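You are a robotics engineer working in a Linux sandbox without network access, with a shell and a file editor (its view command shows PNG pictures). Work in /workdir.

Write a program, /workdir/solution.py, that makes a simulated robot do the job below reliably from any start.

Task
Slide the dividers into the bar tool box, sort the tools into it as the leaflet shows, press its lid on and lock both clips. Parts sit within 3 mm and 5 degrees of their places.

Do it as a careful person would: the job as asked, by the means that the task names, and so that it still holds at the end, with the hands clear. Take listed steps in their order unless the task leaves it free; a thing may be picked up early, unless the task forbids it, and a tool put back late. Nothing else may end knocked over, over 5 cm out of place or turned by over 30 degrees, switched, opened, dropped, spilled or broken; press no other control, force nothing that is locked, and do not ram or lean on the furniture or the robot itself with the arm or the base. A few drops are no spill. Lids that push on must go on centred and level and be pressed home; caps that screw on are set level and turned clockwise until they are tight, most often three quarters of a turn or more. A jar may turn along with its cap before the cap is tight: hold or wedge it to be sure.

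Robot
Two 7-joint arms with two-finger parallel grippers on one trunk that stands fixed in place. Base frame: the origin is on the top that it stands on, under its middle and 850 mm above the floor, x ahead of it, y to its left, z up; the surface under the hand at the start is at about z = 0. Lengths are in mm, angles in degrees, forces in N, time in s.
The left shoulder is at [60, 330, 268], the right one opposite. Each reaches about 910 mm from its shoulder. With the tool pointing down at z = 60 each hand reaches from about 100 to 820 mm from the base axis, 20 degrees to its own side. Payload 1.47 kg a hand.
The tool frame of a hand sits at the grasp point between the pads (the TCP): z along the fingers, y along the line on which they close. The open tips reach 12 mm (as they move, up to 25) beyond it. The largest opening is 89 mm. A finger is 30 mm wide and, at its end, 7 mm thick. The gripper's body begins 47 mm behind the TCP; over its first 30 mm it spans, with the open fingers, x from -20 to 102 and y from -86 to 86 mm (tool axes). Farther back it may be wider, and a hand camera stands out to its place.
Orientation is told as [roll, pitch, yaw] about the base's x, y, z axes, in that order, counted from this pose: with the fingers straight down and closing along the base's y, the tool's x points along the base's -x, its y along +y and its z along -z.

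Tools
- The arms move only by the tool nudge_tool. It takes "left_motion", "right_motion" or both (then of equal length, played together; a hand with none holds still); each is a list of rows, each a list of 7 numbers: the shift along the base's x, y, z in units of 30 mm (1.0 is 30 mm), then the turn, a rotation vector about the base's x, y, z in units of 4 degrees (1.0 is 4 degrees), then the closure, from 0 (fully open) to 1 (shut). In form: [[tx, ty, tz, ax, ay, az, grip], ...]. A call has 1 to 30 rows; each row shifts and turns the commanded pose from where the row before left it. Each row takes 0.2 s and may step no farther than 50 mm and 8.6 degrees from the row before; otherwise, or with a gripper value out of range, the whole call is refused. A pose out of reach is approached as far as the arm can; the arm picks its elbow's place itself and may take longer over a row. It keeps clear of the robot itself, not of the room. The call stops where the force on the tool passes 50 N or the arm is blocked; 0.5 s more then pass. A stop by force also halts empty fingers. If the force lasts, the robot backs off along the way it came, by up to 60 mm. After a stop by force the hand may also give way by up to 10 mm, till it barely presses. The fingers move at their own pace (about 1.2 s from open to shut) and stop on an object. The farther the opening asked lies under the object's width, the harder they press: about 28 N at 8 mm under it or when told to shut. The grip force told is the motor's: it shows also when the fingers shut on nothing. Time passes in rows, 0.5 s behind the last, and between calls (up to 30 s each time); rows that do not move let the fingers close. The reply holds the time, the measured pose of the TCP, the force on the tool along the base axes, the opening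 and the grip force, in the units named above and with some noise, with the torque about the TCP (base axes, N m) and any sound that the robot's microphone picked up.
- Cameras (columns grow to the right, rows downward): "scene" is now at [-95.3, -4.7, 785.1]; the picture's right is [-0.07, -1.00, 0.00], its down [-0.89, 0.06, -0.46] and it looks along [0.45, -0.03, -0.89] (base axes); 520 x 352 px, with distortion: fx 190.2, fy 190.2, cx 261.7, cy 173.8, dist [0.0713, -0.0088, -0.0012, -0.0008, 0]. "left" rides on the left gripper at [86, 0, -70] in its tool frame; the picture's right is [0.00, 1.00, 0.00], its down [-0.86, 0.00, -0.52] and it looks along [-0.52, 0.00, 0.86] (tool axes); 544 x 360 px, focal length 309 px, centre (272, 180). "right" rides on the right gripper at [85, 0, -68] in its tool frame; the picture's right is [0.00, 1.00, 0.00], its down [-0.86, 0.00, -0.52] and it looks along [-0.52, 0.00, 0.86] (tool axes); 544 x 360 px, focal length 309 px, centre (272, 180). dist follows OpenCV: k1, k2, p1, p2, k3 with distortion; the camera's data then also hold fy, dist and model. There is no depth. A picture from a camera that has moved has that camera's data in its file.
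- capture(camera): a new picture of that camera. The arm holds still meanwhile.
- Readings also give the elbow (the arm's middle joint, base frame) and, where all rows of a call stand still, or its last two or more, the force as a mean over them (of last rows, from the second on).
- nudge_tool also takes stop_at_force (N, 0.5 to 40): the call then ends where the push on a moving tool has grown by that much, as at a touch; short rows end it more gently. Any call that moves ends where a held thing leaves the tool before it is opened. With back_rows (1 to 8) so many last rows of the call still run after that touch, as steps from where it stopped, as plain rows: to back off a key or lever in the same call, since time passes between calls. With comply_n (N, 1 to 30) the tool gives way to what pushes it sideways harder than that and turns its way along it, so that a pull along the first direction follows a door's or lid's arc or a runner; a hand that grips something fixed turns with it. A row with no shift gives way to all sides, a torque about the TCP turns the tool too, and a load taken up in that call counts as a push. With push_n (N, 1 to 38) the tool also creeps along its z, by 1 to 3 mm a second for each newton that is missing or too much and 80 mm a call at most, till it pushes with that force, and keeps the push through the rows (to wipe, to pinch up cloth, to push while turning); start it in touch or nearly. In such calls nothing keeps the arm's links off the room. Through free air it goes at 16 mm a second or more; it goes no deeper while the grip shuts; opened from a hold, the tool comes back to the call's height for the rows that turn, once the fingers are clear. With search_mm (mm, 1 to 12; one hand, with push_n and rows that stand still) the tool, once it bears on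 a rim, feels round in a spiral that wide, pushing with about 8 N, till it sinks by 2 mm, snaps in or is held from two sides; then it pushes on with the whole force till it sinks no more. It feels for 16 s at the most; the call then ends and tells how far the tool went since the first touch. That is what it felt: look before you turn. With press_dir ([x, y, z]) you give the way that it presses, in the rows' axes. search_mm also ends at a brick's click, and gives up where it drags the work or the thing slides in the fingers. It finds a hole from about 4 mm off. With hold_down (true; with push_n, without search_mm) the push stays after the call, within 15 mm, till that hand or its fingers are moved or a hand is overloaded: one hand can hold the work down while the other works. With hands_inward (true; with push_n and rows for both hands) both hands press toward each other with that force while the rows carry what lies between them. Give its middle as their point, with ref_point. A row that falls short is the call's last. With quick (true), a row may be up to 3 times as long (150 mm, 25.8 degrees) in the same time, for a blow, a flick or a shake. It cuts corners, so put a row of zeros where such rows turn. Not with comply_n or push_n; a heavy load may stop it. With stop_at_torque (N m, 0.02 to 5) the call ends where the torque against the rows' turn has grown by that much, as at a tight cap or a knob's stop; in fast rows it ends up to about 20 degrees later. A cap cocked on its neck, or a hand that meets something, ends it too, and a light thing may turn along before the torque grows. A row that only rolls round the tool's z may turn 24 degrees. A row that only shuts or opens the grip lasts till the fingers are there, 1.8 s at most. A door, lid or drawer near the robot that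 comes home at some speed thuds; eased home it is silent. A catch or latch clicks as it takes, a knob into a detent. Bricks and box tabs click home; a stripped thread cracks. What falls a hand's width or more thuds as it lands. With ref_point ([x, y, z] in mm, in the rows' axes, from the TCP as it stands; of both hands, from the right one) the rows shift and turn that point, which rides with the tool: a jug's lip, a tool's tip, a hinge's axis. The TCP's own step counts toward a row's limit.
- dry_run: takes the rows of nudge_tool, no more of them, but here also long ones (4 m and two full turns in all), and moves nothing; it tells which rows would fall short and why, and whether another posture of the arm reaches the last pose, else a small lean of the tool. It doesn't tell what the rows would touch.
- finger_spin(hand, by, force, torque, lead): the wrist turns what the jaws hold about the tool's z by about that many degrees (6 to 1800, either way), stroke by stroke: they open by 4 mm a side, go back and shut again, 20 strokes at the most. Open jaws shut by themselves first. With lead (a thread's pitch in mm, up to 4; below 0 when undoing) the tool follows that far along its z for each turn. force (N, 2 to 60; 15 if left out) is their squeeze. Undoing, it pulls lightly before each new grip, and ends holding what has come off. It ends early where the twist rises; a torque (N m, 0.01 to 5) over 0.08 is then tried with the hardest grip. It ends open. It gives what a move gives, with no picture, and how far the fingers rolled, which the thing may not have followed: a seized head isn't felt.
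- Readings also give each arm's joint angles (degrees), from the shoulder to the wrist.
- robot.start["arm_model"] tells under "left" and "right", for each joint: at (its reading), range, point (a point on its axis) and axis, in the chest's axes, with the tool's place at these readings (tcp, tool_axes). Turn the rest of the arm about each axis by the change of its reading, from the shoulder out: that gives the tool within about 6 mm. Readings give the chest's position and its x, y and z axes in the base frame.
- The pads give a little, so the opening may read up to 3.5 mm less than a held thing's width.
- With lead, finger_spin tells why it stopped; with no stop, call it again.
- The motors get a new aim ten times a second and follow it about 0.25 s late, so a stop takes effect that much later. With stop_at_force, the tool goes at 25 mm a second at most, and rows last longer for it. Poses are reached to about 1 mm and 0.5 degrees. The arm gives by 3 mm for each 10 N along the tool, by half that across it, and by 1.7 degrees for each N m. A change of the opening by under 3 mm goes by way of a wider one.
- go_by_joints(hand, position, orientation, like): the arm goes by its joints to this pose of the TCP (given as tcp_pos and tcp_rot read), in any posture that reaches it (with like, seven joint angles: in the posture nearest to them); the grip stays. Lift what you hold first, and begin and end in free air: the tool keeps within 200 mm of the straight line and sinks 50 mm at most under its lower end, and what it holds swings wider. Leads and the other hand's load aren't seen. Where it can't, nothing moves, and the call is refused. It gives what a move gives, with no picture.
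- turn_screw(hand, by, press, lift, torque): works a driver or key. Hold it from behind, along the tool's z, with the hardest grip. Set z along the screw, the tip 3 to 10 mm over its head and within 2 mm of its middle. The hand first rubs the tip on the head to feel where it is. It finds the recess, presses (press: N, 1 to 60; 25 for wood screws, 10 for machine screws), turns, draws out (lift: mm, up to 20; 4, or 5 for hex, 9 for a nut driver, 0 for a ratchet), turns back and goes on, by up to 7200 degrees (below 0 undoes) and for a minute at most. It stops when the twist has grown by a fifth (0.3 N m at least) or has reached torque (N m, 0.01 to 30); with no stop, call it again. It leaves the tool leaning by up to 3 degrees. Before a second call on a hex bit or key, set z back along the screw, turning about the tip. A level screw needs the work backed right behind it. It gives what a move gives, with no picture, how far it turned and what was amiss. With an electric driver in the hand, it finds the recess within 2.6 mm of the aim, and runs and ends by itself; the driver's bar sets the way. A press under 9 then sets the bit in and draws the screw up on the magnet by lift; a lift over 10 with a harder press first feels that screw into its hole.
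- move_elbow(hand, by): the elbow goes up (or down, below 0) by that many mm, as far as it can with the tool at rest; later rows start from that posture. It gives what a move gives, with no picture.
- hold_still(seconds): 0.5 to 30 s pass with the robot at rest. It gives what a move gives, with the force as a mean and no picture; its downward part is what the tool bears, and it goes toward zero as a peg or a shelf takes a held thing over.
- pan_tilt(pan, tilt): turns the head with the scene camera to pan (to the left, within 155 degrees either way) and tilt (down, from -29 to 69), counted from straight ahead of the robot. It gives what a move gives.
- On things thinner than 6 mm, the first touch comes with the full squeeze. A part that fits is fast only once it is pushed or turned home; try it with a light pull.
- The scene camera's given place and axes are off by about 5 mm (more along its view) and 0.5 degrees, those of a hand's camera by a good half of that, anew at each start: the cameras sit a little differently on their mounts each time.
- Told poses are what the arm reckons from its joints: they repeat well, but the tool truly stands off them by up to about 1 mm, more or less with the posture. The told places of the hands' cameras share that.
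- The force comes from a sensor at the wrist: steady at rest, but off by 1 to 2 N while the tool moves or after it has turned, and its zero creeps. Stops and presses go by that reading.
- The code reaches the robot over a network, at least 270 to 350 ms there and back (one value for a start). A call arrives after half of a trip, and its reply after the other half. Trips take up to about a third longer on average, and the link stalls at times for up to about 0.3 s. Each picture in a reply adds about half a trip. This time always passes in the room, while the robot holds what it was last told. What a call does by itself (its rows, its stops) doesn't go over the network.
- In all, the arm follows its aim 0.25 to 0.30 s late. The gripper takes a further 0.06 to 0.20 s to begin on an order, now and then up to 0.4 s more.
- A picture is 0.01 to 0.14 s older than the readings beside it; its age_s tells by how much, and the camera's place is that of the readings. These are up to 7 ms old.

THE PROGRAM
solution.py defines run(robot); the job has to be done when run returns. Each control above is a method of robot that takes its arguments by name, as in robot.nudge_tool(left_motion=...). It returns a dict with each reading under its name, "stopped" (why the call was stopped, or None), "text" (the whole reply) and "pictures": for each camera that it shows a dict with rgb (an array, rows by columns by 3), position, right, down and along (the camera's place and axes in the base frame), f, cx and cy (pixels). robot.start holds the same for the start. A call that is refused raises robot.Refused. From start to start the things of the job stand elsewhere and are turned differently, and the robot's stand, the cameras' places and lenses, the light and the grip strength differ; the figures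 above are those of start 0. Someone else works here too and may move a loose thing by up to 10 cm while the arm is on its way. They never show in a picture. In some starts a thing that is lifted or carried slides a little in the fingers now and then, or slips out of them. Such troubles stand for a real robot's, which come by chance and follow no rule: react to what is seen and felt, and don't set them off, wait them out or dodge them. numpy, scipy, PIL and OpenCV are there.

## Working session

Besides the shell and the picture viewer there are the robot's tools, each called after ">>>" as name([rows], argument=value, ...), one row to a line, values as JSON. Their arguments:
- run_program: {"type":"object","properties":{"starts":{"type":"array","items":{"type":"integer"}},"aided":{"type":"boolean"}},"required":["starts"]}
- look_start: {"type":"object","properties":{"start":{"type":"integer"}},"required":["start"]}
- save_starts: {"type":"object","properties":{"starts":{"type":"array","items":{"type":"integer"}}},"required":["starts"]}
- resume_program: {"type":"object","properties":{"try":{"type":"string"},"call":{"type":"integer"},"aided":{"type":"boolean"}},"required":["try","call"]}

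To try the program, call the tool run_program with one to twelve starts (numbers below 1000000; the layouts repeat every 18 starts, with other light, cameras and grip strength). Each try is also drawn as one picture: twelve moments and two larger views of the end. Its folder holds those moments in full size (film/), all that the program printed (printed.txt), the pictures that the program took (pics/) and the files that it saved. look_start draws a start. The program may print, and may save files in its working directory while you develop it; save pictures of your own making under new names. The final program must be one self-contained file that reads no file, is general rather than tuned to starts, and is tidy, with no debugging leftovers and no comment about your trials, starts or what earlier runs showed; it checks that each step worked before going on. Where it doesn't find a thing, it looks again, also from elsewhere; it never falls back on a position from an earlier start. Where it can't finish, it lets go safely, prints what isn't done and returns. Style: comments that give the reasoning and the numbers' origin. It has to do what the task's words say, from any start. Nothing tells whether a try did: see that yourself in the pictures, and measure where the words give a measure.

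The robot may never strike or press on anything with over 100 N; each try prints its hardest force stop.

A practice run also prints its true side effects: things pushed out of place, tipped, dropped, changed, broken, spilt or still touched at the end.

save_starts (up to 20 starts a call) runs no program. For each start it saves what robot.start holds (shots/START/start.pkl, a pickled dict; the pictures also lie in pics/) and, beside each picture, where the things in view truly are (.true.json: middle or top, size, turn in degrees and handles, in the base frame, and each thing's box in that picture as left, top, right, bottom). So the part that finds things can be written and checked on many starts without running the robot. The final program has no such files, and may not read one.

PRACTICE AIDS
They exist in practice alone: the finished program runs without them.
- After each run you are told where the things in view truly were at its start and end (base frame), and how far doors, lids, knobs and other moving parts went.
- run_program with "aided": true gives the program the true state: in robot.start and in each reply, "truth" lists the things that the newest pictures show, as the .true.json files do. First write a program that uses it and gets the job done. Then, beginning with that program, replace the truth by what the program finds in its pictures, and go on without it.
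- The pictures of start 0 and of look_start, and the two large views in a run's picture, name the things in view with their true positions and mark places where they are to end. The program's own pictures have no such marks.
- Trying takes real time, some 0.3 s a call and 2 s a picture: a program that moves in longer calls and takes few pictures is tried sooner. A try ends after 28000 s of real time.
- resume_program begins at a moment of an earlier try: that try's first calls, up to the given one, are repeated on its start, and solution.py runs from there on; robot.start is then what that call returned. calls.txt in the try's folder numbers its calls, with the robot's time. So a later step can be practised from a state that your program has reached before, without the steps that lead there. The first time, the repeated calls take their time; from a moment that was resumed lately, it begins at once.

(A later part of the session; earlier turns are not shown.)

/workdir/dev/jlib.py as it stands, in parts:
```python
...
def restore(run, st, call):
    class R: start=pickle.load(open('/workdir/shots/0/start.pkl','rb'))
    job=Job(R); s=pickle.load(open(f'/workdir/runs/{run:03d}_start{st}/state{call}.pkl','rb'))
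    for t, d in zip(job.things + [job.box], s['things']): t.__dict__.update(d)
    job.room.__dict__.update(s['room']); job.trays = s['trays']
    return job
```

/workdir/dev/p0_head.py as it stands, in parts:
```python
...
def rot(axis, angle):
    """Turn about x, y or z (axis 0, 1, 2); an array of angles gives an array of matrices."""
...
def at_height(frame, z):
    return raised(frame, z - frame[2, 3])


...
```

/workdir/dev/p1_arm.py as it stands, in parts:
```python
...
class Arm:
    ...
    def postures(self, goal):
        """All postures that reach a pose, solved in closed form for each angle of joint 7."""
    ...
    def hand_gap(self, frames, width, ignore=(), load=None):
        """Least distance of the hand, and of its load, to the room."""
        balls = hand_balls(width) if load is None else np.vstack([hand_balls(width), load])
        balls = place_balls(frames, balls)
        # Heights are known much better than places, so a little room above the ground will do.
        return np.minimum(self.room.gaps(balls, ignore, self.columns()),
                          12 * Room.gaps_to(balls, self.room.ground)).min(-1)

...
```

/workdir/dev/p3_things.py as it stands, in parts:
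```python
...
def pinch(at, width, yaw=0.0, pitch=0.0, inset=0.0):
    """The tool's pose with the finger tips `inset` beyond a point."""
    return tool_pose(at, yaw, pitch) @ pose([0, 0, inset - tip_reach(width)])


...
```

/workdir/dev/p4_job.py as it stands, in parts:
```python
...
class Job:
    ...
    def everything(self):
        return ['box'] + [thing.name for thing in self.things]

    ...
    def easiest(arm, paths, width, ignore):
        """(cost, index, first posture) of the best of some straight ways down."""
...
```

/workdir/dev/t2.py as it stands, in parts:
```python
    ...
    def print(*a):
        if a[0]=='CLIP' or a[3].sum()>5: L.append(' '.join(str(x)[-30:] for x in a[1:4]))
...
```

View /workdir/runs/040_start66/film.png

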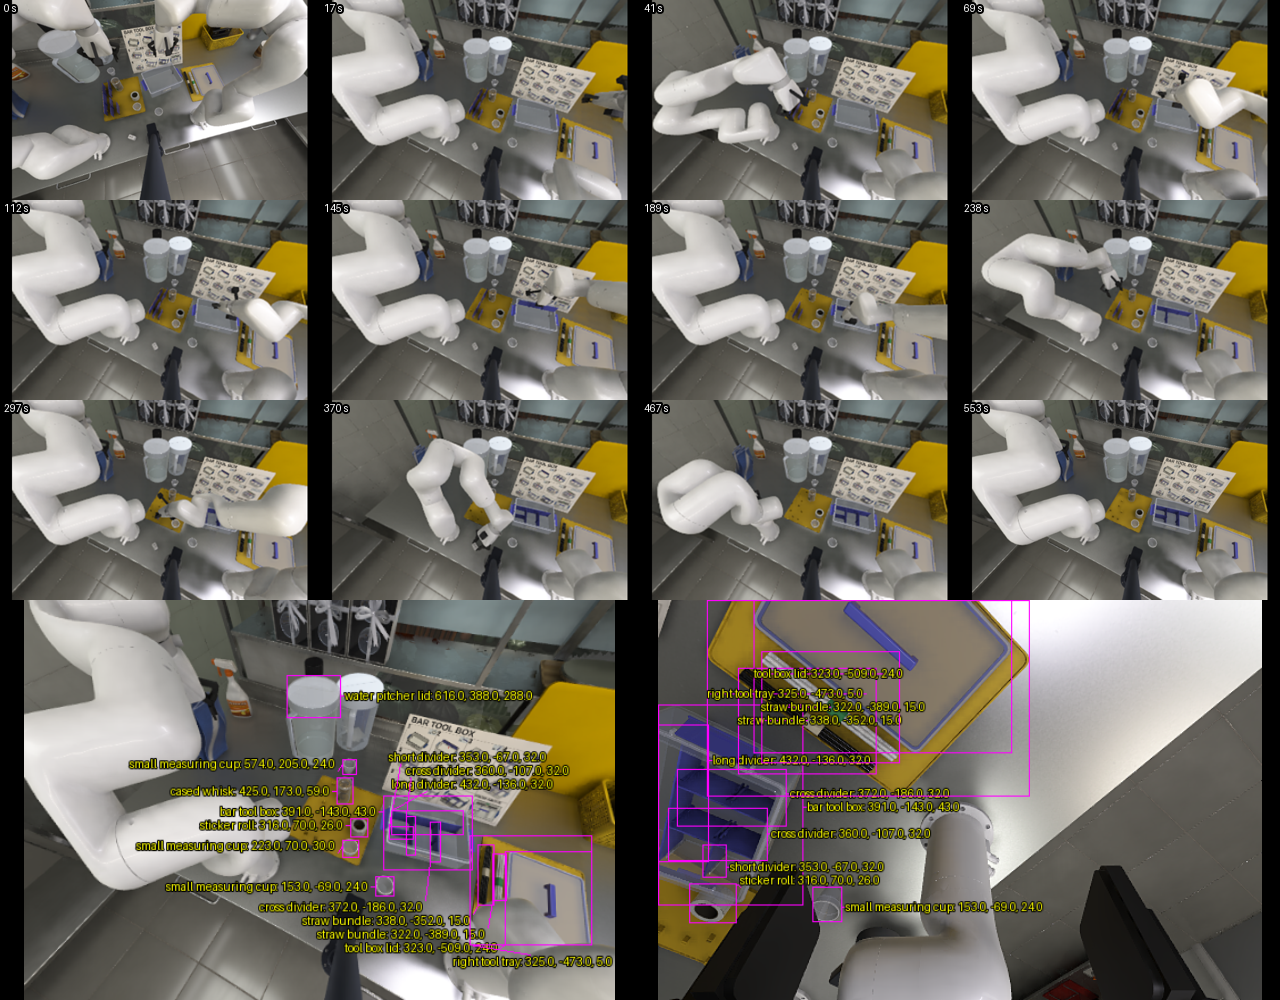

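```bash
cd /workdir/dev && cat > st.py <<'E'
import glob,re,sys,numpy as np,collections
runs=sys.argv[1:] 
F=collections.defaultdict(list);M=collections.defaultdict(list)
for r in runs:
  for f in sorted(glob.glob(f'/workdir/runs/{int(r):03d}_start*/log.txt')):
    for l in open(f):
      if l.startswith('FINAL'):
        d=eval(l[6:])
        if d['lid'] and np.linalg.norm(d['lid'][0])<5:
          for k,v in d.items():
            if v: F[k].append((v[0],f.split('/')[3]))
      m=re.match(r'INSPECT (.*?) (0\.\d\d|1\.00).*\[(.*?)\] (\S+) true \(\[(.*?)\]',l)
      if m:
        a=np.array(m[3].split(),float);b=np.array(m[5].split(','),float)
        if np.linalg.norm(b)<15: M[m[1]].append(a-b)
np.set_printoptions(precision=1,suppress=True)
for k,v in F.items():
  a=np.array([x[0] for x in v]);n=np.linalg.norm(a,axis=1);e=np.array(M[k])
  print(f'{k:20s} n={len(a)} mean',a.mean(0),'sd',a.std(0),'>2.4:',[(x[0],x[1][1:]) for x,y in zip(v,n) if y>2.4])
  print('      meas err n',len(e),np.median(e,0)[:2],'mad',1.48*np.median(abs(e-np.median(e,0)),0)[:2],'sd',e.std(0)[:2], 'max',abs(e).max(0)[:2])
E
python3 st.py 33 34 38 40
```

```text
long divider         n=22 mean [-1.3  0.2  0. ] sd [0.5 0.6 0. ] >2.4: []
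      meas err n 29 [0.  0.2] mad [1.5 0.7] sd [0.8 0.7] max [2.  1.6]
left cross divider   n=22 mean [-0.2 -0.3  0. ] sd [0.6 0.7 0. ] >2.4: []
      meas err n 26 [-0.5  0. ] mad [1.  0.7] sd [0.9 0.7] max [2.6 1. ]
right cross divider  n=22 mean [-0.3  0.3  0. ] sd [0.5 0.7 0. ] >2.4: []
      meas err n 29 [0.4 0. ] mad [0.6 0. ] sd [0.6 0.7] max [1.7 2. ]
short divider        n=22 mean [-0.1 -0.2  0. ] sd [0.8 0.7 0. ] >2.4: []
      meas err n 27 [0. 0.] mad [0.  0.4] sd [0.7 0.6] max [2.  1.5]
charger              n=22 mean [-0.5 -0.3  0. ] sd [0.7 1.1 0. ] >2.4: []
      meas err n 55 [0.  0.1] mad [0.6 0.7] sd [0.9 0.9] max [4.4 2.8]
sticker roll         n=22 mean [0. 0. 0.] sd [1.  0.8 0. ] >2.4: []
      meas err n 86 [-0.2  0.1] mad [0.7 0.6] sd [0.6 0.5] max [1.6 1.2]
cup 1                n=22 mean [-0.3  0.   0. ] sd [0.8 1.  0. ] >2.4: [([0, -3, 0], '40_start68')]
      meas err n 28 [0.1 0. ] mad [0.3 0.6] sd [0.5 0.5] max [1. 1.]
cup 2                n=22 mean [-0.2 -0.   0. ] sd [0.8 1.1 0. ] >2.4: [([0, -3, 0], '40_start68')]
      meas err n 30 [-0.1 -0.2] mad [0.7 0.7] sd [0.7 0.6] max [1.3 1.4]
cup 3                n=22 mean [-0.2  0.1  0. ] sd [0.7 1.1 0. ] >2.4: [([0, -3, 0], '40_start68')]
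      meas err n 56 [-0.2 -0.1] mad [0.7 0.4] sd [0.6 0.6] max [1.4 1.4]
whisk                n=22 mean [0.3 0.  0. ] sd [3.  0.8 0. ] >2.4: [([13, 0, 0], '33_start9')]
      meas err n 82 [ 0.1 -0.2] mad [0.6 0.6] sd [0.8 0.6] max [3.3 1.6]
white straws         n=22 mean [-0.3  0.4  0. ] sd [1.4 0.6 0. ] >2.4: [([-3, 1, 0], '34_start9'), ([3, 0, 0], '40_start61')]
      meas err n 31 [-0.2  0.7] mad [0.6 1.2] sd [0.5 1.1] max [1.3 2.7]
black straws         n=22 mean [-0.4  0.3  0. ] sd [1.2 0.9 0. ] >2.4: [([-3, 1, 0], '33_start11')]
      meas err n 32 [-0.   1.7] mad [0.5 1.6] sd [0.6 2.5] max [ 1.2 11.4]
lid                  n=22 mean [-0.  0.  0.] sd [0.2 0.  0. ] >2.4: []
      meas err n 22 [0. 0.] mad [0. 0.] sd [0. 0.] max [0. 0.]
```

```bash
cd /workdir/dev && cat jlib.py; cat t4.py | head -40; grep -h FINAL ../runs/040_start65/log.txt; ./lg 40 65 392 480 150 | grep -v '^SPOT' | head -64
```

```text
from vlib import *
for f in ('p3_things','p4_job'): exec(compile(open(f'/workdir/dev/{f}.py').read(), f, 'exec'))
import vlib
def sview(s, mount=None):
    h = hand_balls(s['w'])[:-6]
    if s.get('load') is not None: h = np.vstack([h, s['load']])
    return View(dict(s, rgb=rgb(s)), s['mount'] if mount is None else mount, place_balls(s['pose'], h))
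def tbox(s):
    t = [t for t in s['truth'] if t['name']=='bar tool box']
    return pose([*t[0]['centre'][:2],0], yaw=t[0]['yaw']) if t else None
def restore(run, st, call):
    class R: start=pickle.load(open('/workdir/shots/0/start.pkl','rb'))
    job=Job(R); s=pickle.load(open(f'/workdir/runs/{run:03d}_start{st}/state{call}.pkl','rb'))
    for t, d in zip(job.things + [job.box], s['things']): t.__dict__.update(d)
    job.room.__dict__.update(s['room']); job.trays = s['trays']
    return job
# offline feasibility with truth
import sys,pickle,time
for f in ('p0_head','p2_eye','p1_arm','p3_things','p4_job'): exec(compile(open(f+'.py').read(),f+'.py','exec'))
np.set_printoptions(precision=1,suppress=True,linewidth=200)
A=pickle.load(open('truth18.pkl','rb'))
def mkjob(st):
    class Rb: start=pickle.load(open(f'../shots/{st}/start.pkl','rb'))
    job=Job(Rb); T=sorted(A[st],key=lambda t:t['centre'][1]); used=[]
    key={'long':'long','left':'cross','righ':'cross','shor':'short','char':'spare','stic':'stick','cup ':'small','whis':'cased','whit':'straw','blac':'straw','lid':'tool box lid','box':'bar tool'}
    for th in job.things+[job.box]:
        t=[t for t in T if t['name'].startswith(key[th.name[:4]]) and not any(t is u for u in used)][0]; used.append(t)
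        F=pose(t['centre'],yaw=t['yaw']); job.note(th,at_height(F,0) if th is job.box else F)
    x,y=job.things[0].pose[:2,3]; lf=[t['centre'] for t in T if 'leaflet' in t['name']]; lx,ly=lf[0][:2] if lf else (x+290,y-400)
    job.note_leaflet(pose([lx-27,ly,133])); P=pose([x+271+8,y+117+8,0])
    job.room.groups['pitchers']=[block(*apply(P,top),radius=r) for top,r in (((-8,-8,309),112),((-109,30,280),40),((140,-138,285),108),((15,-160,260),35))]
    job.room.groups['unseen']=[block(300,y,260,500,200) for y in (900,-900)]
    return job
if __name__=='__main__':
  for st in map(int,sys.argv[1:]) if sys.argv[1:] else range(18):
    job=mkjob(st); t0=time.time(); L=[]
    for th in job.things:
        try:
            r=job.choose(th,[])
            if r.cost>6 or not r.into_box: L.append(f'{"" if r.into_box else "RELAY "}{th.name} {r.arm.name[0]} {r.cost:.1f}')
        except Trouble as e: L.append('!!!'+th.name+str(th.pose[:2,3]))
        job.note(th,job.box.pose@th.place); th.packed=True
    t1=time.time()
    for e in (0,180):
        E=job.box.pose@pose(yaw=e); W=job.clip_teams(E); L.append('clip '+' '.join(f'{t.arm.name[0]}{t.cost:.1f}{"+-"[t.side<0]}'+str(np.degrees(np.arcsin(-t.path[0][:3,2]@E[:3,:2])).round().astype(int)) for t in W[:2]))
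    print(st,round(t1-t0,1),round(time.time()-t1,1),job.box.pose[:2,3],round(heading(job.box.pose[:,0])),' | '.join(L))
FINAL {'long divider': ([-1, 0, 0], 0, 0), 'left cross divider': ([0, 0, 0], 0, 0), 'right cross divider': ([0, 0, 0], 0, 0), 'short divider': ([0, 0, 0], 0, 0), 'charger': ([1, 0, 0], 0, 0), 'sticker roll': ([1, 0, 0], 0, 0), 'cup 1': ([0, 0, 0], 0, 0), 'cup 2': ([1, 0, 0], 0, 0), 'cup 3': ([1, 0, 0], 0, 0), 'whisk': ([-1, 1, 0], 90, 1), 'white straws': ([-1, 0, 0], 0, 0), 'black straws': ([-2, 0, 0], 0, 0), 'lid': ([0, 0, 0], 0, 0)}
STEP right clip call 392 cpu 49
CLIP True right 3.4 1 [-0. 25.]
#393 go_by r [230,-533.6,408.6] [0,0.1,129.9] F[0.3,-0.1,0] w=88.9/0.1 q[-49,-38,-1,120,0,98,1]
#394 r d=[0,0,0] [230.2,-533.7,408.5] [-0.1,0,129.9] F[0.3,-0.1,0.2] w=0/21.9
#395 l d=[0,0,0] [230.1,533.1,408.7] [0.2,0,-130] F[-0.3,0,-0.1] w=0/14.3
#396 go_by l [439,280.7,308.8] [0.2,0,-113.2] F[-0.1,0.1,-0.2] w=0/15.2 q[7,-19,0,123,0,76,74]
#397 go_by l [256.5,-78.2,174.2] [0.2,0.2,-96.2] F[-0.2,0.1,-0.1] w=0/14.6 q[54,0,11,126,0,54,148]
#398 l d=[0,0.2,-51.5] [256.9,-77.3,122.5] [-0.2,-0.1,-95.7] F[-0.2,0,0] w=0/14.7
#399 l {'push_n': 15.843610370234959,'hold_down': True} d=[0,0,0] [255.2,-74.1,114.3] [0.1,-0.2,-95.7] F[-2.3,2.7,18.2] w=0/22
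#400 go_by r [260.1,-250,146.3] [25.2,0.1,84] F[0.2,-0.4,0.4] w=0/21.6 q[16,-24,-3,153,7,75,106]
#401 r {f4} d=[0.7,2.6,-101.4] [260.8,-248.2,66.5] [25.1,0,84] F[0.2,-0.3,0.8] w=0/21.7 FORCE
#402 r {f4} d=[0,0.8,-21.6] [261.3,-248.6,66.3] [25,-0.1,84] F[2.2,-0.3,-0.3] w=0/21.6 FORCE
left 21.5
#403 r d=[-2.9,-21.6,80.5] [256.7,-270.4,147.2] [24.9,-0.2,84] F[-0.3,0,0.1] w=0/22
#404 r {f8} d=[-20.5,2.1,-64.4] [237,-268.4,82.1] [24.9,0,84] F[0.1,0,-0.2] w=0/21.6
#405 r {'push_n': 5.37692826395477} d=[0,0,0] [237.4,-261.6,81.6] [25,0.2,84.1] F[0.4,-5.2,0.1] w=0/21.7
#406 r {'push_n': 5.37692826395477} d=[0.3,2.5,4] [237,-261.4,84.1] [25,0.5,84.1] F[-0.4,-9.7,-3.2] w=0/21.9
#407 r {'push_n': 5.37692826395477} d=[0.3,2.5,4] [236.7,-261.8,89.4] [25,0.6,84.1] F[-0.3,-11.2,-1.2] w=0/22.1
#408 r {'push_n': 5.37692826395477} d=[0.3,2.5,4] [236.6,-261.6,94.1] [25,0.6,84.1] F[-0.2,-12.8,0.8] w=0/21.9
#409 r {'push_n': 5.37692826395477} d=[0.3,2.5,4] [236.8,-261,98] [25.1,0.4,84.1] F[-1.3,-8.7,1.8] w=0/21.2
#410 r {'push_n': 5.37692826395477} d=[0.3,2.5,4] [237,-260.1,101.8] [25.1,0.3,84.1] F[-1.9,-7.3,3] w=0/21.5
#411 r d=[-0.4,-4,-1.5] [236.8,-261.8,101] [24.6,0.1,84.2] F[0.2,-0.1,-0.1] w=0/21.4
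#412 r {'push_n': 7.37692826395477} d=[0,0,0] [237.4,-259.9,101.2] [24.8,0.3,84.3] F[-1,-6.3,3] w=0/21.9
#413 r {'push_n': 7.37692826395477} d=[0,0,0] [237.4,-260,100.8] [24.8,0.3,84.3] F[-1,-6.2,3] w=0/21.8
#414 r {'push_n': 10.37692826395477} d=[0,0,0] [237.6,-259.6,101.2] [24.9,0.5,84.3] F[-1.7,-10.5,4.5] w=0/21.7
#415 r {'push_n': 14.37692826395477} d=[0,0,0] [237.8,-259.3,101.6] [24.8,0.6,84.3] F[-1.6,-13.2,5.9] w=0/21.7
#416 r d=[-0.8,-8,0] [236.8,-264,100.7] [24.6,-0.1,83.9] F[0.3,-0.1,0.2] w=0/20.9
#417 r d=[23.6,16.9,45.2] [260.4,-247.2,145.5] [24.9,-0.4,83.9] F[0,0.1,0] w=0/21.6
#418 go_by r [229.8,-533.4,409.4] [0,0,129.9] F[0.2,0,-0.1] w=0/21.7 q[-49,-38,-1,120,0,98,0]
#419 l d=[2.5,-5.1,15] [256.1,-76.3,119] [-0.3,-0.2,-95.6] F[-0.5,0.2,-0.5] w=0/14.8
#420 l d=[0,0,60] [255.9,-76.2,179.9] [-0.3,-0.3,-95.6] F[-0.5,-0.2,-0.4] w=0/14.8
NOTE no click
#421 l d=[0,0,0] [256,-76.2,179.2] [-0.3,-0.2,-95.6] F[-0.3,-0.2,-0.4] w=88.9/0
#422 go_by l [252.9,-91.9,215.9] [0.1,31.1,-5.9] F[-0.3,0,-0.3] w=88.9/0.1 q[50,15,4,101,22,86,-137]
CLIP False right 3.2 1 [-0. 25.]
#424 r d=[0,0,0] [230.3,-533.2,408.9] [0.1,-0.1,129.9] F[0.3,0,-0.1] w=0/21.2
#425 l d=[0,0,0] [252.8,-91.9,215.8] [0.2,31.1,-5.9] F[-0.4,0.1,-0.3] w=0/20.2
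#426 go_by l [257.6,-77.1,174.6] [-0.2,-0.1,-96.3] F[0,0,-0.4] w=0/20.4 q[66,0,-2,126,0,54,148]
#427 l d=[0.2,0.1,-51.9] [258.4,-76.7,122.8] [0.2,0.2,-95.8] F[-0.5,0.1,-0.2] w=0/20
#428 l {'push_n': 15.626086567764661,'hold_down': True} d=[0,0,0] [256.7,-74,114.1] [0.6,-0.1,-95.9] F[-1,1.4,16.8] w=0/22
#429 go_by r [261.5,-249.1,146.3] [25.1,0.2,83.8] F[0.4,0.2,0.1] w=0/21.6 q[13,-24,0,153,8,75,106]
#430 r d=[-2.1,-19.9,0] [258.8,-269.2,146.9] [25.1,0,83.7] F[0.2,0,0] w=0/21.5
#431 r {f8} d=[-20.5,2.2,-64.4] [239.1,-267.2,81.9] [25.1,0.1,83.8] F[-0.1,-0.1,0] w=0/21.5
#432 r {'push_n': 4.75891375921059} d=[0,0,0] [240.3,-260.9,82.3] [25.1,0.1,83.8] F[0.3,-4.1,1.4] w=0/22.2
#433 r {'push_n': 4.75891375921059} d=[0.3,2.5,4] [240,-260.4,85.9] [25.1,0.4,83.8] F[0.1,-8.7,0.3] w=0/22
#434 r {'push_n': 4.75891375921059} d=[0.3,2.5,4] [240.4,-259.6,90.5] [25.1,0.3,83.8] F[-0.1,-6.9,1.5] w=0/22
#435 r {'push_n': 4.75891375921059} d=[0.3,2.5,4] [240.4,-258.3,93.9] [25.1,0.2,83.8] F[-0.5,-5.9,2.3] w=0/21.8
#436 r {'push_n': 4.75891375921059} d=[0.3,2.5,4] [239.8,-254.6,98.3] [25,0.1,83.8] F[-0.2,0,-0.3] w=0/21.4
#437 r {'push_n': 4.75891375921059} d=[0.3,2.5,4] [240.5,-250.8,101.8] [25,0.1,83.8] F[-0.1,-0.4,-0.2] w=0/21.3
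#438 r d=[-0.4,-4,-1.5] [239.8,-254.8,100.3] [25.1,0.1,83.8] F[-0.2,-0.1,0] w=0/21.8
#439 r {'push_n': 6.75891375921059} d=[0,0,0] [241,-245,101] [25.1,0.2,83.8] F[0.1,-4.4,1.1] w=0/22.3
#440 r {'push_n': 6.75891375921059} d=[0,0,0] [241.2,-244.1,100.7] [25.1,0.2,83.8] F[-0.7,-6.1,3.1] w=0/21.4
#441 r {'push_n': 9.75891375921059} d=[0,0,0] [241.4,-239.1,100.9] [25.1,0.1,83.8] F[-0.3,-0.4,0.1] w=0/21.1 heard: click
#442 r d=[-0.8,-8,0] [240.7,-246.7,101] [25.1,0.1,83.7] F[-0.1,-0.1,-0.1] w=0/21
#443 r d=[21.1,-2.3,45.9] [261.9,-249.6,146.6] [24.8,0,84.2] F[-0.2,-0.2,0.1] w=0/21.3
#444 go_by r [230.3,-533.2,409] [0,-0.1,130] F[0.2,-0.1,0.1] w=0/22 q[-49,-38,-1,120,0,98,0]
#445 l d=[2.5,-5.1,15] [257.8,-75.5,118.8] [0.2,0.1,-95.9] F[-0.1,0,-0.4] w=0/20.1
#446 l d=[0,0,60] [257.2,-75.1,179] [0.2,0.1,-95.9] F[-0.2,0,-0.4] w=0/20
#447 l d=[0,0,0] [257.3,-75.3,178.8] [0.2,0.2,-95.9] F[-0.4,0.1,-0.3] w=88.9/0.2
#448 go_by l [254.1,-90.5,216.4] [0.1,30.9,-5.9] F[-0.5,0,-0.4] w=88.9/0.1 q[51,15,3,101,22,86,-137]
STEP left clip call 449 cpu 53
CLIP True left 3 -1 [0. 0.]
#450 go_by l [430.3,268.9,336] [14.3,5.7,110.6] F[-0.2,0,-0.2] w=88.9/0.1 q[1,-11,1,110,11,92,-69]
#451 go_by l [230,532.6,408.5] [0,0,-130] F[-0.4,-0.3,-0.2] w=88.9/0.1 q[-48,-38,-1,120,-1,98,1]
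```

```bash
cd /workdir/dev && ./lg 40 57 307 352 140 | grep -v '^SPOT' | grep -v 'd=\[0,0,0\].*w=88' | head -64; grep -h -m2 REFUSED ../runs/040_start68/log.txt ../runs/040_start70/log.txt | cut -c1-420; grep -h REFUSED ../runs/040_start*/log.txt | cut -c1-110 | sort | uniq -c | sort -rn | head
```

```text
#307 l d=[0,0,0] [232.7,-180.3,73.1] [-0.2,-3.1,94.6] F[0.1,0.1,-0.2] w=57.3/0.1
#308 l d=[0,0,101.6] [232.7,-179.5,174.5] [-0.2,-3.1,94.6] F[-0.1,-0.1,0.1] w=57.3/0.1
#310 go_by l [308.2,-132,216.3] [-0.1,31,94.2] F[0.1,0.5,-0.7] w=88.8/0 q[57,-3,3,133,32,25,-53]
INSPECT whisk 0.87 0.87 0.87 0.87 [-5.8 -1.6 0. ] 0.9 true ([-6, -2, 0], 90, 1)
#312 l d=[0,0,0] [308.2,-132.1,216.2] [-0.1,31,94.2] F[0.2,0.4,-0.5] w=46.7/0
#313 go_by l [227.4,-149.1,159.8] [-0.2,0,94.5] F[0,0.1,-0.1] w=46.7/0 q[55,12,16,115,-4,54,-12]
#314 l d=[-0.3,0.3,-55.9] [226.8,-148.2,104.1] [0.4,-0.1,94] F[0.2,0,0] w=46.7/0
#315 l {f4} d=[0.3,-0.6,-33.2] [226.6,-149.4,77.4] [-0.1,0.2,94.6] F[-0.4,-0.1,0.2] w=46.7/0.1 FORCE
#316 l {f4} d=[0.5,0.6,-6.5] [226.1,-150,76.5] [-0.2,0.2,94.5] F[0.1,-0.1,-0.2] w=46.7/0.1 FORCE
left 5.8
RAISE Trouble the fingers did not get down to it
#317 l d=[0,0,98.5] [227,-149.4,174.9] [-0.1,0,94.5] F[0.1,0.1,-0.2] w=46.7/0
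whisk: the fingers did not get down to it
#318 go_by l [462.2,260.6,395.4] [-3.9,-0.7,163] F[0.1,-0.3,-0.2] w=46.7/0.2 q[5,-12,6,102,-3,90,-6]
#319 go_by l [229.6,532.3,408.5] [0.1,0.1,-129.9] F[-0.2,-0.4,0.4] w=46.7/0 q[-49,-38,0,120,0,98,0]
#320 go_by r [313.1,-207,214.5] [-0.1,31,-86] F[0.4,0.2,0] w=88.8/0.1 q[12,-41,-8,158,29,65,-101]
INSPECT whisk 0.92 0.92 0.92 0.92 [ 7.8 -1.7 0. ] 0.3 true ([7, -2, 0], 90, 1)
#322 r d=[0,0,0] [313.1,-207.1,214.4] [-0.2,31.1,-85.6] F[0.3,0.1,-0.2] w=46.4/0.1
#323 go_by r [226,-149.2,159.7] [0.2,0,94.2] F[0.1,0.2,0] w=46.4/0 q[-14,-73,53,160,50,86,88]
#324 r d=[-0.3,-0.4,-55.8] [225.2,-150.3,104] [-0.1,-0.1,94.2] F[0.3,0.2,-0.3] w=46.4/0.1
#325 r {f4} d=[0.5,0.7,-33.1] [225.4,-149.8,101.7] [-0.1,0.1,94.3] F[0,-0.2,0.9] w=46.4/0.1 FORCE
#326 r {f4} d=[0.3,0.2,-30.8] [225.6,-149.7,101.7] [-0.1,0.1,94.3] F[-0.1,-0.3,0.7] w=46.4/0.4 FORCE
left 30.8
RAISE Trouble the fingers did not get down to it
#327 r d=[0,0,73.3] [225.1,-149.9,175.2] [-0.3,0,94.2] F[0.1,0,-0.3] w=46.4/0
whisk: the fingers did not get down to it
#329 go_by r [230.6,-533.5,409] [0,0.2,129.7] F[-0.2,-0.2,-0.2] w=46.4/0 q[-49,-38,0,120,0,98,1]
#330 go_by l [479.2,242.6,403.2] [9.6,17.3,156.6] F[0.1,0,-0.4] w=88.3/0 q[9,-20,-4,113,14,74,-22]
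#331 go_by l [306.8,-132.9,215.7] [0.1,31.2,94.5] F[0.1,0.3,-1] w=88.3/0.1 q[59,-3,1,134,32,25,-52]
INSPECT whisk 0.88 0.87 0.87 0.87 [ 7.9 -1.7 -0. ] 0 true ([7, -2, 0], 90, 1)
#333 l d=[0,0,0] [306.5,-133.7,216] [0,31.2,94] F[0,0.3,-0.7] w=47.2/0.1
#334 go_by l [226.8,-148.2,159.7] [0,0.2,94.3] F[0.1,-0.1,0] w=47.2/0.1 q[56,11,16,115,-4,54,-12]
#335 l d=[0.3,-0.4,-55.8] [227.6,-148.7,103.9] [0.1,-0.2,94.3] F[0,-0.2,0] w=47.2/0
#336 l {f4} d=[-0.5,0.1,-33] [227.6,-149.4,73.5] [0.2,-0.1,94.3] F[0.2,0.2,0.5] w=47.2/0 FORCE
left 2.7
RAISE Trouble the fingers did not get down to it
#337 l d=[0,0,101.5] [227.2,-148.6,175.1] [0.1,-0.1,94.3] F[0,0.1,-0.1] w=47.2/0
whisk: the fingers did not get down to it
#339 go_by l [462.3,259.7,396] [-3.6,-0.7,162.8] F[0.1,-0.1,-0.3] w=47.2/0 q[7,-12,5,102,-3,90,-6]
#340 go_by l [229.8,533.4,408.5] [0,0.2,-129.9] F[0.3,-0.1,0] w=47.2/0 q[-49,-38,-1,120,0,98,0]
#341 go_by r [313.4,-207.8,214.6] [0.3,31.1,-85.4] F[0.1,-0.2,0] w=88.8/0.1 q[12,-41,-8,158,28,65,-102]
INSPECT whisk 0.92 0.92 0.92 0.92 [ 6.5 -1.6 -0. ] 0.1 true ([6, -1, 0], 90, 0)
#343 r d=[0,0,0] [313.1,-207.6,214.5] [0.2,31.1,-85.5] F[-0.2,0.1,-0.2] w=47.2/0.1
#344 go_by r [226,-149.7,159.6] [0.1,-0.2,94.2] F[-0.3,0,0.2] w=47.2/0 q[-14,-73,53,160,50,86,88]
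#345 r d=[-0.2,-0,-55.7] [225.9,-150,104.1] [0,0.3,94.2] F[-0.3,-0.4,-0.2] w=47.2/0.1
#346 r {f4} d=[-0.1,0.3,-33.2] [225.5,-149.6,71.3] [-0.1,0.2,94.3] F[0.4,0,0.6] w=47.2/0.1
#347 r d=[0,0,0] [225.9,-149.3,72] [-0.2,0.2,94.3] F[0.5,0.1,2.5] w=37.6/2.7
#348 r d=[0.1,-1.6,0] [225.6,-150.8,72.6] [-0.2,0,94.3] F[-0.1,1.4,4.6] w=36.8/2.6
#349 r d=[0,0,0] [225.5,-151.2,72.6] [-0.1,0.2,94.3] F[0.4,-0.3,-0.1] w=47.2/0
#350 r d=[0,0,103.8] [225.6,-151.1,175.5] [-0.3,0.1,94.3] F[0.3,0.2,-0.3] w=47.2/0
#352 go_by r [305.9,-131.7,214.6] [0.1,30.9,94.2] F[0.1,-0.1,0] w=88.8/0 q[55,-10,-1,131,-20,84,146]
   REFUSED go_by_joints it found no way there; nothing moved {'hand': 'right', 'position': [206.04320081190366, -161.7727500973039, 215.03024486102825], 'orientation': [-0.08708493373505272, 31.079450051752627, -87.17911388768334], 'like': [-35.9070075100994, -88.70004462756654, 29.73025912816556, 167.63035980554483, 58.69412769311148, 114.55240592902663, -114.0]}
   REFUSED go_by_joints it found no way there; nothing moved {'hand': 'right', 'position': [206.04320081190366, -161.7727500973039, 215.03024486102825], 'orientation': [-0.08708493373505272, 31.079450051752627, -87.17911388768334], 'like': [-35.9070075100994, -88.70004462756654, 29.73025912816556, 167.63035980554483, 58.69412769311148, 114.55240592902663, -114.0]}
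   REFUSED go_by_joints it found no way there; nothing moved {'hand': 'left', 'position': [145.74494270113024, -120.14184760234653, 285.6479022764415], 'orientation': [0.028356532381278884, 31.1118336012019, -84.03696188087363], 'like': [35.321758624982756, 50.31424741416942, 81.42074833333, 71.13185203587618, -36.739572048254885, 124.25367390035603, -154.0]}
   REFUSED go_by_joints it found no way there; nothing moved {'hand': 'left', 'position': [145.74494270113024, -120.14184760234653, 285.6479022764415], 'orientation': [0.028356532381278884, 31.1118336012019, -84.03696188087363], 'like': [35.321758624982756, 50.31424741416942, 81.42074833333, 71.13185203587618, -36.739572048254885, 124.25367390035603, -154.0]}
     12    REFUSED go_by_joints it found no way there; nothing moved {'hand': 'right', 'position': [206.04320081190366
     12    REFUSED go_by_joints it found no way there; nothing moved {'hand': 'left', 'position': [145.74494270113024,
      1    REFUSED go_by_joints it found no way there; nothing moved {'hand': 'left', 'position': [236.70783908067858,
      1    REFUSED go_by_joints it found no way there; nothing moved {'hand': 'left', 'position': [168.48488100199705,
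      1    REFUSED go_by_joints it found no way there; nothing moved {'hand': 'left', 'position': [168.48488100199697,
      1    REFUSED go_by_joints it found no way there; nothing moved {'hand': 'left', 'position': [168.48488100199683,
      1    REFUSED go_by_joints it found no way there; nothing moved {'hand': 'left', 'position': [-5.471334307755143,
```

```bash
cd /workdir/dev && cat > t9.py <<'E'
from jlib import *
np.set_printoptions(precision=1,suppress=True,linewidth=200)
job=restore(40,66,163); th=job.things[4]; th.fallen=True
arm=job.arms[0]
for d in (100,120,140,160,180):
  for az in (48,0,-60):
    p=arm.shoulder*(1,1,0)+rot(2,az)@(d,0,24)
    out=[]
    for pitch in (0,15,30,45):
        tools=[pinch(p,0,yaw,pitch*s,)  for yaw in range(0,360,20) for s in (1,-1)]
        paths=[(at_height(t,160),t) for t in tools]
        g=arm.hand_gap(np.array([np.linspace(*q,4) for q in paths]),0,job.everything()).min(1)
        n=[len(arm.postures(t)) for t in tools]
        out.append(f'{pitch}: gap {g.max():.0f} post {max(n)} cost {job.easiest(arm,paths,0,job.everything())[0]:.1f}/{job.easiest(arm.other,paths,0,job.everything())[0]:.1f}')
    print(d,az,' | '.join(out))
print(arm.limits)
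E
python3 t9.py
```

```text
100 48 0: gap -22 post 0 cost inf/inf | 15: gap 1 post 28 cost inf/inf | 30: gap 21 post 99 cost 5.7/inf | 45: gap 21 post 129 cost 2.2/inf
100 0 0: gap -20 post 0 cost inf/inf | 15: gap -0 post 40 cost inf/inf | 30: gap 22 post 113 cost 6.0/inf | 45: gap 22 post 142 cost 2.2/inf
100 -60 0: gap -20 post 0 cost inf/inf | 15: gap -0 post 21 cost inf/inf | 30: gap 22 post 100 cost 5.7/inf | 45: gap 22 post 121 cost 2.2/inf
120 48 0: gap -2 post 5 cost inf/inf | 15: gap 20 post 52 cost 31.1/inf | 30: gap 39 post 107 cost 3.5/inf | 45: gap 38 post 139 cost 0.6/inf
120 0 0: gap -0 post 10 cost inf/inf | 15: gap 20 post 66 cost 35.8/inf | 30: gap 39 post 118 cost 3.6/inf | 45: gap 38 post 144 cost 0.6/inf
120 -60 0: gap -0 post 5 cost inf/inf | 15: gap 20 post 45 cost 30.8/inf | 30: gap 39 post 102 cost 3.5/inf | 45: gap 39 post 125 cost 0.6/inf
140 48 0: gap 18 post 12 cost inf/inf | 15: gap 40 post 80 cost 16.4/inf | 30: gap 57 post 108 cost 1.4/inf | 45: gap 57 post 147 cost 0.0/inf
140 0 0: gap 19 post 24 cost inf/inf | 15: gap 40 post 96 cost 21.5/inf | 30: gap 48 post 123 cost 1.4/inf | 45: gap 49 post 138 cost 0.0/inf
140 -60 0: gap 19 post 12 cost inf/inf | 15: gap 40 post 72 cost 16.6/inf | 30: gap 57 post 99 cost 1.3/4.1 | 45: gap 57 post 139 cost 0.2/5.1
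160 48 0: gap 37 post 12 cost inf/inf | 15: gap 60 post 95 cost 4.5/inf | 30: gap 76 post 104 cost 0.4/inf | 45: gap 77 post 143 cost 0.0/inf
160 0 0: gap 39 post 24 cost inf/inf | 15: gap 45 post 111 cost 9.3/5.8 | 30: gap 47 post 125 cost 0.4/4.4 | 45: gap 48 post 124 cost 0.1/4.0
160 -60 0: gap 39 post 12 cost inf/inf | 15: gap 58 post 96 cost 5.4/5.8 | 30: gap 60 post 99 cost 0.4/0.9 | 45: gap 59 post 145 cost 0.1/2.4
180 48 0: gap 57 post 14 cost inf/inf | 15: gap 80 post 96 cost 3.3/inf | 30: gap 95 post 106 cost 0.1/inf | 45: gap 96 post 133 cost 0.0/inf
180 0 0: gap 46 post 26 cost inf/inf | 15: gap 46 post 111 cost 3.5/1.8 | 30: gap 47 post 131 cost 0.1/1.5 | 45: gap 48 post 118 cost 0.1/1.1
180 -60 0: gap 54 post 13 cost inf/inf | 15: gap 54 post 97 cost 3.4/1.7 | 30: gap 56 post 101 cost 0.1/0.5 | 45: gap 53 post 126 cost 0.2/1.1
[[-175. -116. -175.   -3. -175.  -95. -175.]
 [ 175.  118.  175.  181.  175.  178.  175.]]
```

```bash
cd /workdir/dev && cat p2_eye.py; cat ed.py h6.py; cat mk.sh
```

```text
# ---------------------------------------------------------------------------------------------
# Seeing.  A thing is known by the outlines of a few convex pieces.  Most things are clear or
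# white and the steel table glares, so only the direction of an edge counts, not its contrast.
# Pixels and directions in a picture are complex numbers: column + i row.
# ---------------------------------------------------------------------------------------------

# A cue tells what there is more of inside an outline than outside it: weights of red, green, blue.
ANY = None
BLUE, GREEN, YELLOW = (-0.3, -0.3, 0.6), (-0.5, 0.8, -0.3), (0.3, 0.3, -0.6)
LIGHT, DARK, BROWN = (0.2, 0.2, 0.4), (-0.35, -0.35, -0.1), (0.35, 0.0, -0.65)

# `where` picks the points of the outline that count, if not all of them do.
Piece = collections.namedtuple('Piece', 'corners cue weight where', defaults=(ANY, 1.0, None))


def ring(radius, *heights):
    turn = np.exp(2j * np.pi * np.arange(24) / 24) * radius * 1.005
    return np.array([(p.real, p.imag, z) for p in turn for z in heights])


def slab(xs, ys, zs, bevel=0.0):
    """The corners of a cuboid; a single number stands for plus and minus that much."""
    spans = [(-s, s) if np.isscalar(s) else s for s in (xs, ys, zs)]
    corners = np.array(list(itertools.product(*spans)), float)
    inward = bevel * np.sign(np.round(corners.mean(0) - corners, 6))
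    return np.unique(np.vstack([corners + inward * (1 - axis) for axis in np.eye(3)]), axis=0)


def sample(image, pixels):
    flat = pixels.astype(np.complex64).reshape(len(pixels), -1)
    values = cv2.remap(image, flat.real.copy(), flat.imag.copy(), cv2.INTER_LINEAR)
    return values.reshape(pixels.shape + image.shape[2:])


class View:
    """A picture and its camera; `mount` corrects the camera's told pose and may be improved."""

    def __init__(self, picture, mount=np.eye(4), hidden=()):
        self.rgb = cv2.GaussianBlur(picture['rgb'].astype(np.float32), (0, 0), 0.8)
        axes = np.array([picture['right'], picture['down'], picture['along']]).T
        self.told = pose(picture['position'], Rotation.from_matrix(axes).as_matrix())
        self.mount = mount
        self.focal, self.centre = picture['f'], picture['cx'] - 0.5 + 1j * (picture['cy'] - 0.5)
        self.dist = picture.get('dist')
        # Most of any picture is plain, so the median slope is that of the grain.
        self.grain = max(float(np.median(length(self.rgb[:, 2:] - self.rgb[:, :-2]))) / 2, 0.8)
        self.open = np.pad(np.ones(np.subtract(self.rgb.shape[:2], 8), np.uint8), 4)
        for ball in hidden:
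            at, size = self.project(ball[:3]), (ball[3] + 6) * self.scale(ball[:3])
            if abs(at) < 2000:
                cv2.circle(self.open, (int(at.real), int(at.imag)), int(size), 0, -1)

    def project(self, points, mount=None):
        local = apply(inverse(self.told @ (self.mount if mount is None else mount)), points)
        p = (local[..., 0] + 1j * local[..., 1]) / np.maximum(local[..., 2], 1)
        if self.dist is not None:
            k1, k2, p1, p2, k3 = self.dist
            r2, skew = np.minimum(abs(p) ** 2, 2.5), p2 + 1j * p1
            p = p * (1 + r2 * (k1 + r2 * (k2 + r2 * k3))) + 2 * skew * r2 + np.conj(skew) * p * p
        return self.centre + self.focal * p

    def scale(self, point):
        """Pixels to the millimetre."""
        return self.focal / max((point - self.told[:3, 3]) @ self.told[:3, 2], 30)

    def shows(self, pixels):
        return sample(self.open, pixels) > 0

    def outline(self, piece, frame):
        """Points of a piece's outline that are in view, their pixels and outward directions."""
        pixels = self.project(apply(frame, piece.corners))
        start = cv2.convexHull(np.float32([pixels.real, pixels.imag]).T, returnPoints=False)[:, 0]
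        end = np.roll(start, -1)
        sides = pixels[end] - pixels[start] + 1e-6
        counts = (24 / len(sides) + 48 * abs(sides) / abs(sides).sum()).astype(int)
        side = np.repeat(np.arange(len(sides)), counts)
        share = np.concatenate([np.arange(1, n + 1) / (n + 1) for n in counts])[:, None]
        points = piece.corners[start[side]] * (1 - share) + piece.corners[end[side]] * share
        pixels, outward = self.project(apply(frame, points)), -1j * sides[side] / abs(sides[side])
        counted = piece.where(points) if piece.where else np.ones(len(points), bool)
        shown = self.shows(pixels) & counted
        return points[shown], pixels[shown], outward[shown], piece.weight / max(counted.sum(), 8)

    def slopes(self, cue, pixels, outward):
        """How steep the picture is across an outline, and from 0 to 1 how like an edge."""
        steps = outward[..., None] * np.array([-0.7 + 1j, -0.7 - 1j, 0.7 + 1j, 0.7 - 1j])
        a, b, c, d = np.moveaxis(sample(self.rgb, pixels[..., None] + steps), -2, 0)
        across, along = (a + b - c - d) / 2.8, (a + c - b - d) / 4
        across, along = [length(s) if cue is ANY else s @ cue for s in (across, along)]
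        across = np.maximum(across, 0)
        return across, across ** 4 / (across ** 4 + (3 * along) ** 4 + (2 * self.grain) ** 4)

    def flow(self, cue, blur):
        """Each pixel's edge direction, shorter where it is faint; doubled if it has no sign."""
        image = self.rgb if cue is ANY else self.rgb @ np.float32(cue)
        dx, dy = (cv2.Sobel(image, -1, *order, scale=-1 / 8) for order in ((1, 0), (0, 1)))
        if cue is ANY:
            xx, xy, yy = (cv2.transform(a * b, np.ones((1, 3)))
                          for a, b in ((dx, dx), (dx, dy), (dy, dy)))
            parts, faint = (xx - yy, 2 * xy, xx + yy), 4 * self.grain ** 2
        else:
            parts, faint = (dx, dy, cv2.magnitude(dx, dy)), self.grain
        x, y, size = (cv2.GaussianBlur(part, (0, 0), blur) for part in parts)
        return cv2.merge([x / (size + faint), y / (size + faint)])


def agreement(pieces, frame, views):
    """The share of a thing's outlines on which the pictures have a fitting edge."""
    found = shown = 0.0
    for view, piece in itertools.product(views, pieces):
        points, pixels, outward, weight = view.outline(piece, frame)
        if len(points):
            near = np.array([-1, 0, 1]) * max(0.7, 0.5 * view.scale(frame[:3, 3]))
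            like = view.slopes(piece.cue, pixels[:, None] + outward[:, None] * near,
                               outward[:, None])[1]
            found += weight * like.max(1).sum()
            shown += weight * len(points)
    return found / max(shown, 0.35 * sum(piece.weight for piece in pieces))


def fit(pieces, frame, views, free=(0, 1, 5), mount=None, reaches=(4, 2.5, 1.5, 1.5)):
    """Draw a thing's outlines onto the nearest edges, looking so many mm to either side.

    `free` lists what may change: shifts along (0 to 2) and turns about (3 to 5) the base's
    axes.  A `mount` that is given is improved too, in place.
    """
    def changed(values):
        change = np.zeros(12)
        change[unknown] = values
        return (pose(frame[:3, 3] + change[:3], turn_of(change[3:6]) @ frame[:3, :3]),
                None if mount is None else pose(change[6:9], turn_of(change[9:])))

    def misfit(values):
        moved, remount = changed(values)
        return np.concatenate([((view.project(apply(moved, points), remount) - edge) / outward).real
                               for view, points, edge, outward, _ in matches])

    unknown = list(free) + ([] if mount is None else list(range(6, 12)))
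    # How far off the first guess may be; the last six are the scatter of the cameras' mounts.
    spread = np.array([3, 3, 3, 4, 4, 4, 2.5, 2.5, 5, 0.3, 0.3, 0.3])[unknown]
    values = np.zeros(len(unknown))
    if mount is not None:
        values[-6:] = np.concatenate(difference(np.eye(4), mount))
    for reach in reaches:
        matches = []
        for view in views:
            found = [nearest_edges(view, piece, changed(values)[0], reach) for piece in pieces]
            if any(found):
                matches.append((view, *map(np.concatenate, zip(*filter(None, found)))))
        if not matches:
            break
        weight, off = np.concatenate([match[-1] for match in matches]), misfit(values)
        slope = np.array([misfit(values + step) - off for step in np.eye(len(values)) / 20]).T * 20
        for tolerance in np.array([1, 0.7, 0.5, 0.5]) * reach:
            pull = 40 * slope.T * weight / (1 + (off / tolerance) ** 2)
            step = -np.linalg.solve(pull @ slope + np.diag(spread ** -2.0),
                                    pull @ off + values / spread ** 2)
            values, off = values + step, off + slope @ step
        if mount is not None:
            mount[:] = changed(values)[1]
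    return changed(values)[0]


def nearest_edges(view, piece, frame, reach):
    points, pixels, outward, weight = view.outline(piece, frame)
    if not len(points):
        return None
    steps = np.linspace(-1, 1, 21)
    reach = max(reach * view.scale(frame[:3, 3]), 2.0)
    steep, like = view.slopes(piece.cue, pixels[:, None] + outward[:, None] * reach * steps,
                              outward[:, None])
    before, middle, after = steep[:, :-2], steep[:, 1:-1], steep[:, 2:]
    merit = (middle >= np.maximum(before, after)) * like[:, 1:-1]
    best = np.arange(len(points)), (merit * np.sqrt(middle) * (1.5 - steps[1:-1] ** 2)).argmax(1)
    peak = steps[1:-1][best[1]] + 0.05 * (after - before)[best] / np.maximum(
        (2 * middle - before - after)[best], 1e-3)
    return points, pixels + outward * reach * peak.clip(-1, 1), outward, weight * merit[best]


def search(pieces, start, views, radius, turns=(0,), count=1, step=3.0):
    """The likeliest poses of a thing, shifted level from `start` and turned by one of `turns`.

    The pictures' edges are laid onto the level of each piece's top, where those of the thing
    coincide, and the piece's plan is slid over them.
    """
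    plans = [piece.corners @ start[:3, :3].T for piece in pieces]
    rim = int(max(length(plan[:, :2]).max() for plan in plans) / step) + 2
    nx, ny = (np.broadcast_to(radius, 2) // step).astype(int)
    grid = np.mgrid[-nx - rim:nx + rim + 1, -ny - rim:ny + rim + 1, 0:1][..., 0].transpose(1, 2, 0)
    layers = []
    for piece, plan in zip(pieces, plans):
        power = 2 if piece.cue is ANY else 1
        hull = cv2.convexHull(np.float32(plan[:, :2]))[:, 0] @ [1, 1j]
        top = np.mean([plan[abs(plan @ [1, 1j, 0] - corner) < 0.5, 2].max() for corner in hull])
        level = grid * step + start[:3, 3] + UP * top
        total, seen = 0, 0
        for view in views:
            pixels = view.project(level)
            flow = view.flow(piece.cue, max(0.5 * step * view.focal / view.told[2, 3], 0.6))
            x_axis = np.gradient(pixels, axis=0) + 1j * np.gradient(pixels, axis=1)
            shown = view.shows(pixels)
            total += shown * (sample(flow, pixels) @ [1, -1j]) * (x_axis / abs(x_axis)) ** power
            seen += shown
        sides = np.roll(hull, -1) - hull
        marks = np.array([(corner + side * (k + 0.5) / n, -1j * side / abs(side))
                          for corner, side in zip(hull, sides)
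                          for n in [1 + int(20 * abs(side) / abs(sides).sum())] for k in range(n)])
        if piece.where:
            points = [(p.real, p.imag, top) for p in marks[:, 0]]
            marks = marks[piece.where(points @ start[:3, :3])]
        edges = total / (seen + 0.3) * piece.weight / max(len(marks), 1)
        layers.append((np.float32(edges.real), np.float32(edges.imag), power, marks))
    best = np.full((2 * nx + 1, 2 * ny + 1), -np.inf, np.float32)
    best_turn = np.zeros_like(best)
    for turn in turns:
        votes = np.zeros_like(best)
        for real, imag, power, marks in layers:
            for point, outward in marks * np.exp(1j * np.radians(turn)):
                i, j = rim + round(point.real / step), rim + round(point.imag / step)
                window, wanted = np.s_[i:i + 2 * nx + 1, j:j + 2 * ny + 1], complex(outward ** power)
                votes += real[window] * wanted.real + imag[window] * wanted.imag
        best_turn[votes > best] = turn
        best = np.maximum(best, votes)
    peaks = np.argwhere(best == cv2.dilate(best, np.ones((7, 7))))
    peaks = peaks[np.argsort(-best[tuple(peaks.T)])[:count]]
    return [pose(start[:3, 3] + step * np.array([i - nx, j - ny, 0]),
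                 rot(2, best_turn[i, j]) @ start[:3, :3]) for i, j in peaks]


class Ed:
    def __init__(s,f): s.f=f; s.t=open(f).read()
    def __enter__(s): return s
    def __exit__(s,e,*a):
        if e is None: open(s.f,'w').write(s.t)
    def r(s,a,b):
        assert s.t.count(a)==1,(s.t.count(a),a); s.t=s.t.replace(a,b)
    def span(s,a,b,new):
        assert s.t.count(a)==1,(s.t.count(a),a); i=s.t.index(a); j=s.t.index(b,i) if b else len(s.t); s.t=s.t[:i]+new+s.t[j:]

MAXCALLS = 1000; MAXHUNTS = 20
def HOOK():
    # things fall out of the hand on the way to the box, once each; no clips
    carry = Job.carry; state = {}
    def dropping(job, th, hold, where):
        if not state:
            rng = state['rng'] = np.random.default_rng(int(job.box.pose[0, 3] * 100)); T = job.things
            state['old'] = any(length(job.box.pose[:2, 3] - p) < 4 for p in ((333, -66), (310, -167), (317, -15), (356, -80)))
            if state['old']: state['todo'] = [T[rng.integers(0, 4)]] + [T[i] for i in rng.choice([4, 5, 6, 8, 9, 10 + rng.integers(0, 2), 12], 3, replace=False)]
            else: state['todo'] = [t for t in T if rng.random() < .7]
        if any(th is t for t in state['todo']):
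            state['todo'] = [t for t in state['todo'] if t is not th]; arm = hold.arm
            tool = job.hover(hold.tool(where), th, hold.in_hand); d, r = difference(arm.aim, tool); f = state['rng'].uniform(*((.1, .7) if state['old'] else (0, .35)))
            try: arm.travel(pose(arm.aim[:3, 3] + f * d, turn_of(f * r) @ arm.aim[:3, :3]))
            except NoWay: pass
            print('NOTE DROP', (arm.pose @ hold.in_hand)[:3, 3].round())
            load = arm.load; arm.let_go(arm.width + 10); arm.load = load; arm.grip(th.squeeze_to)
        return carry(job, th, hold, where)
    Job.carry = dropping
    def do(job):
        job.take_stock()
        for th in job.things:
            try: job.pack(th)
            except Trouble as e:
                print('NOTE GAVE UP', e); job.leave()
                if th is job.things[0]: break
            if not state.get('todo', 1): break
        raise RuntimeError('done')
    Job.do = do
#!/bin/bash
# mk.sh [extra files...]
cd /workdir/dev; cat p0_head.py p2_eye.py p1_arm.py p3_things.py p4_job.py "$@" > ../solution.py; python3 -c "exec(open('../solution.py').read())"
```

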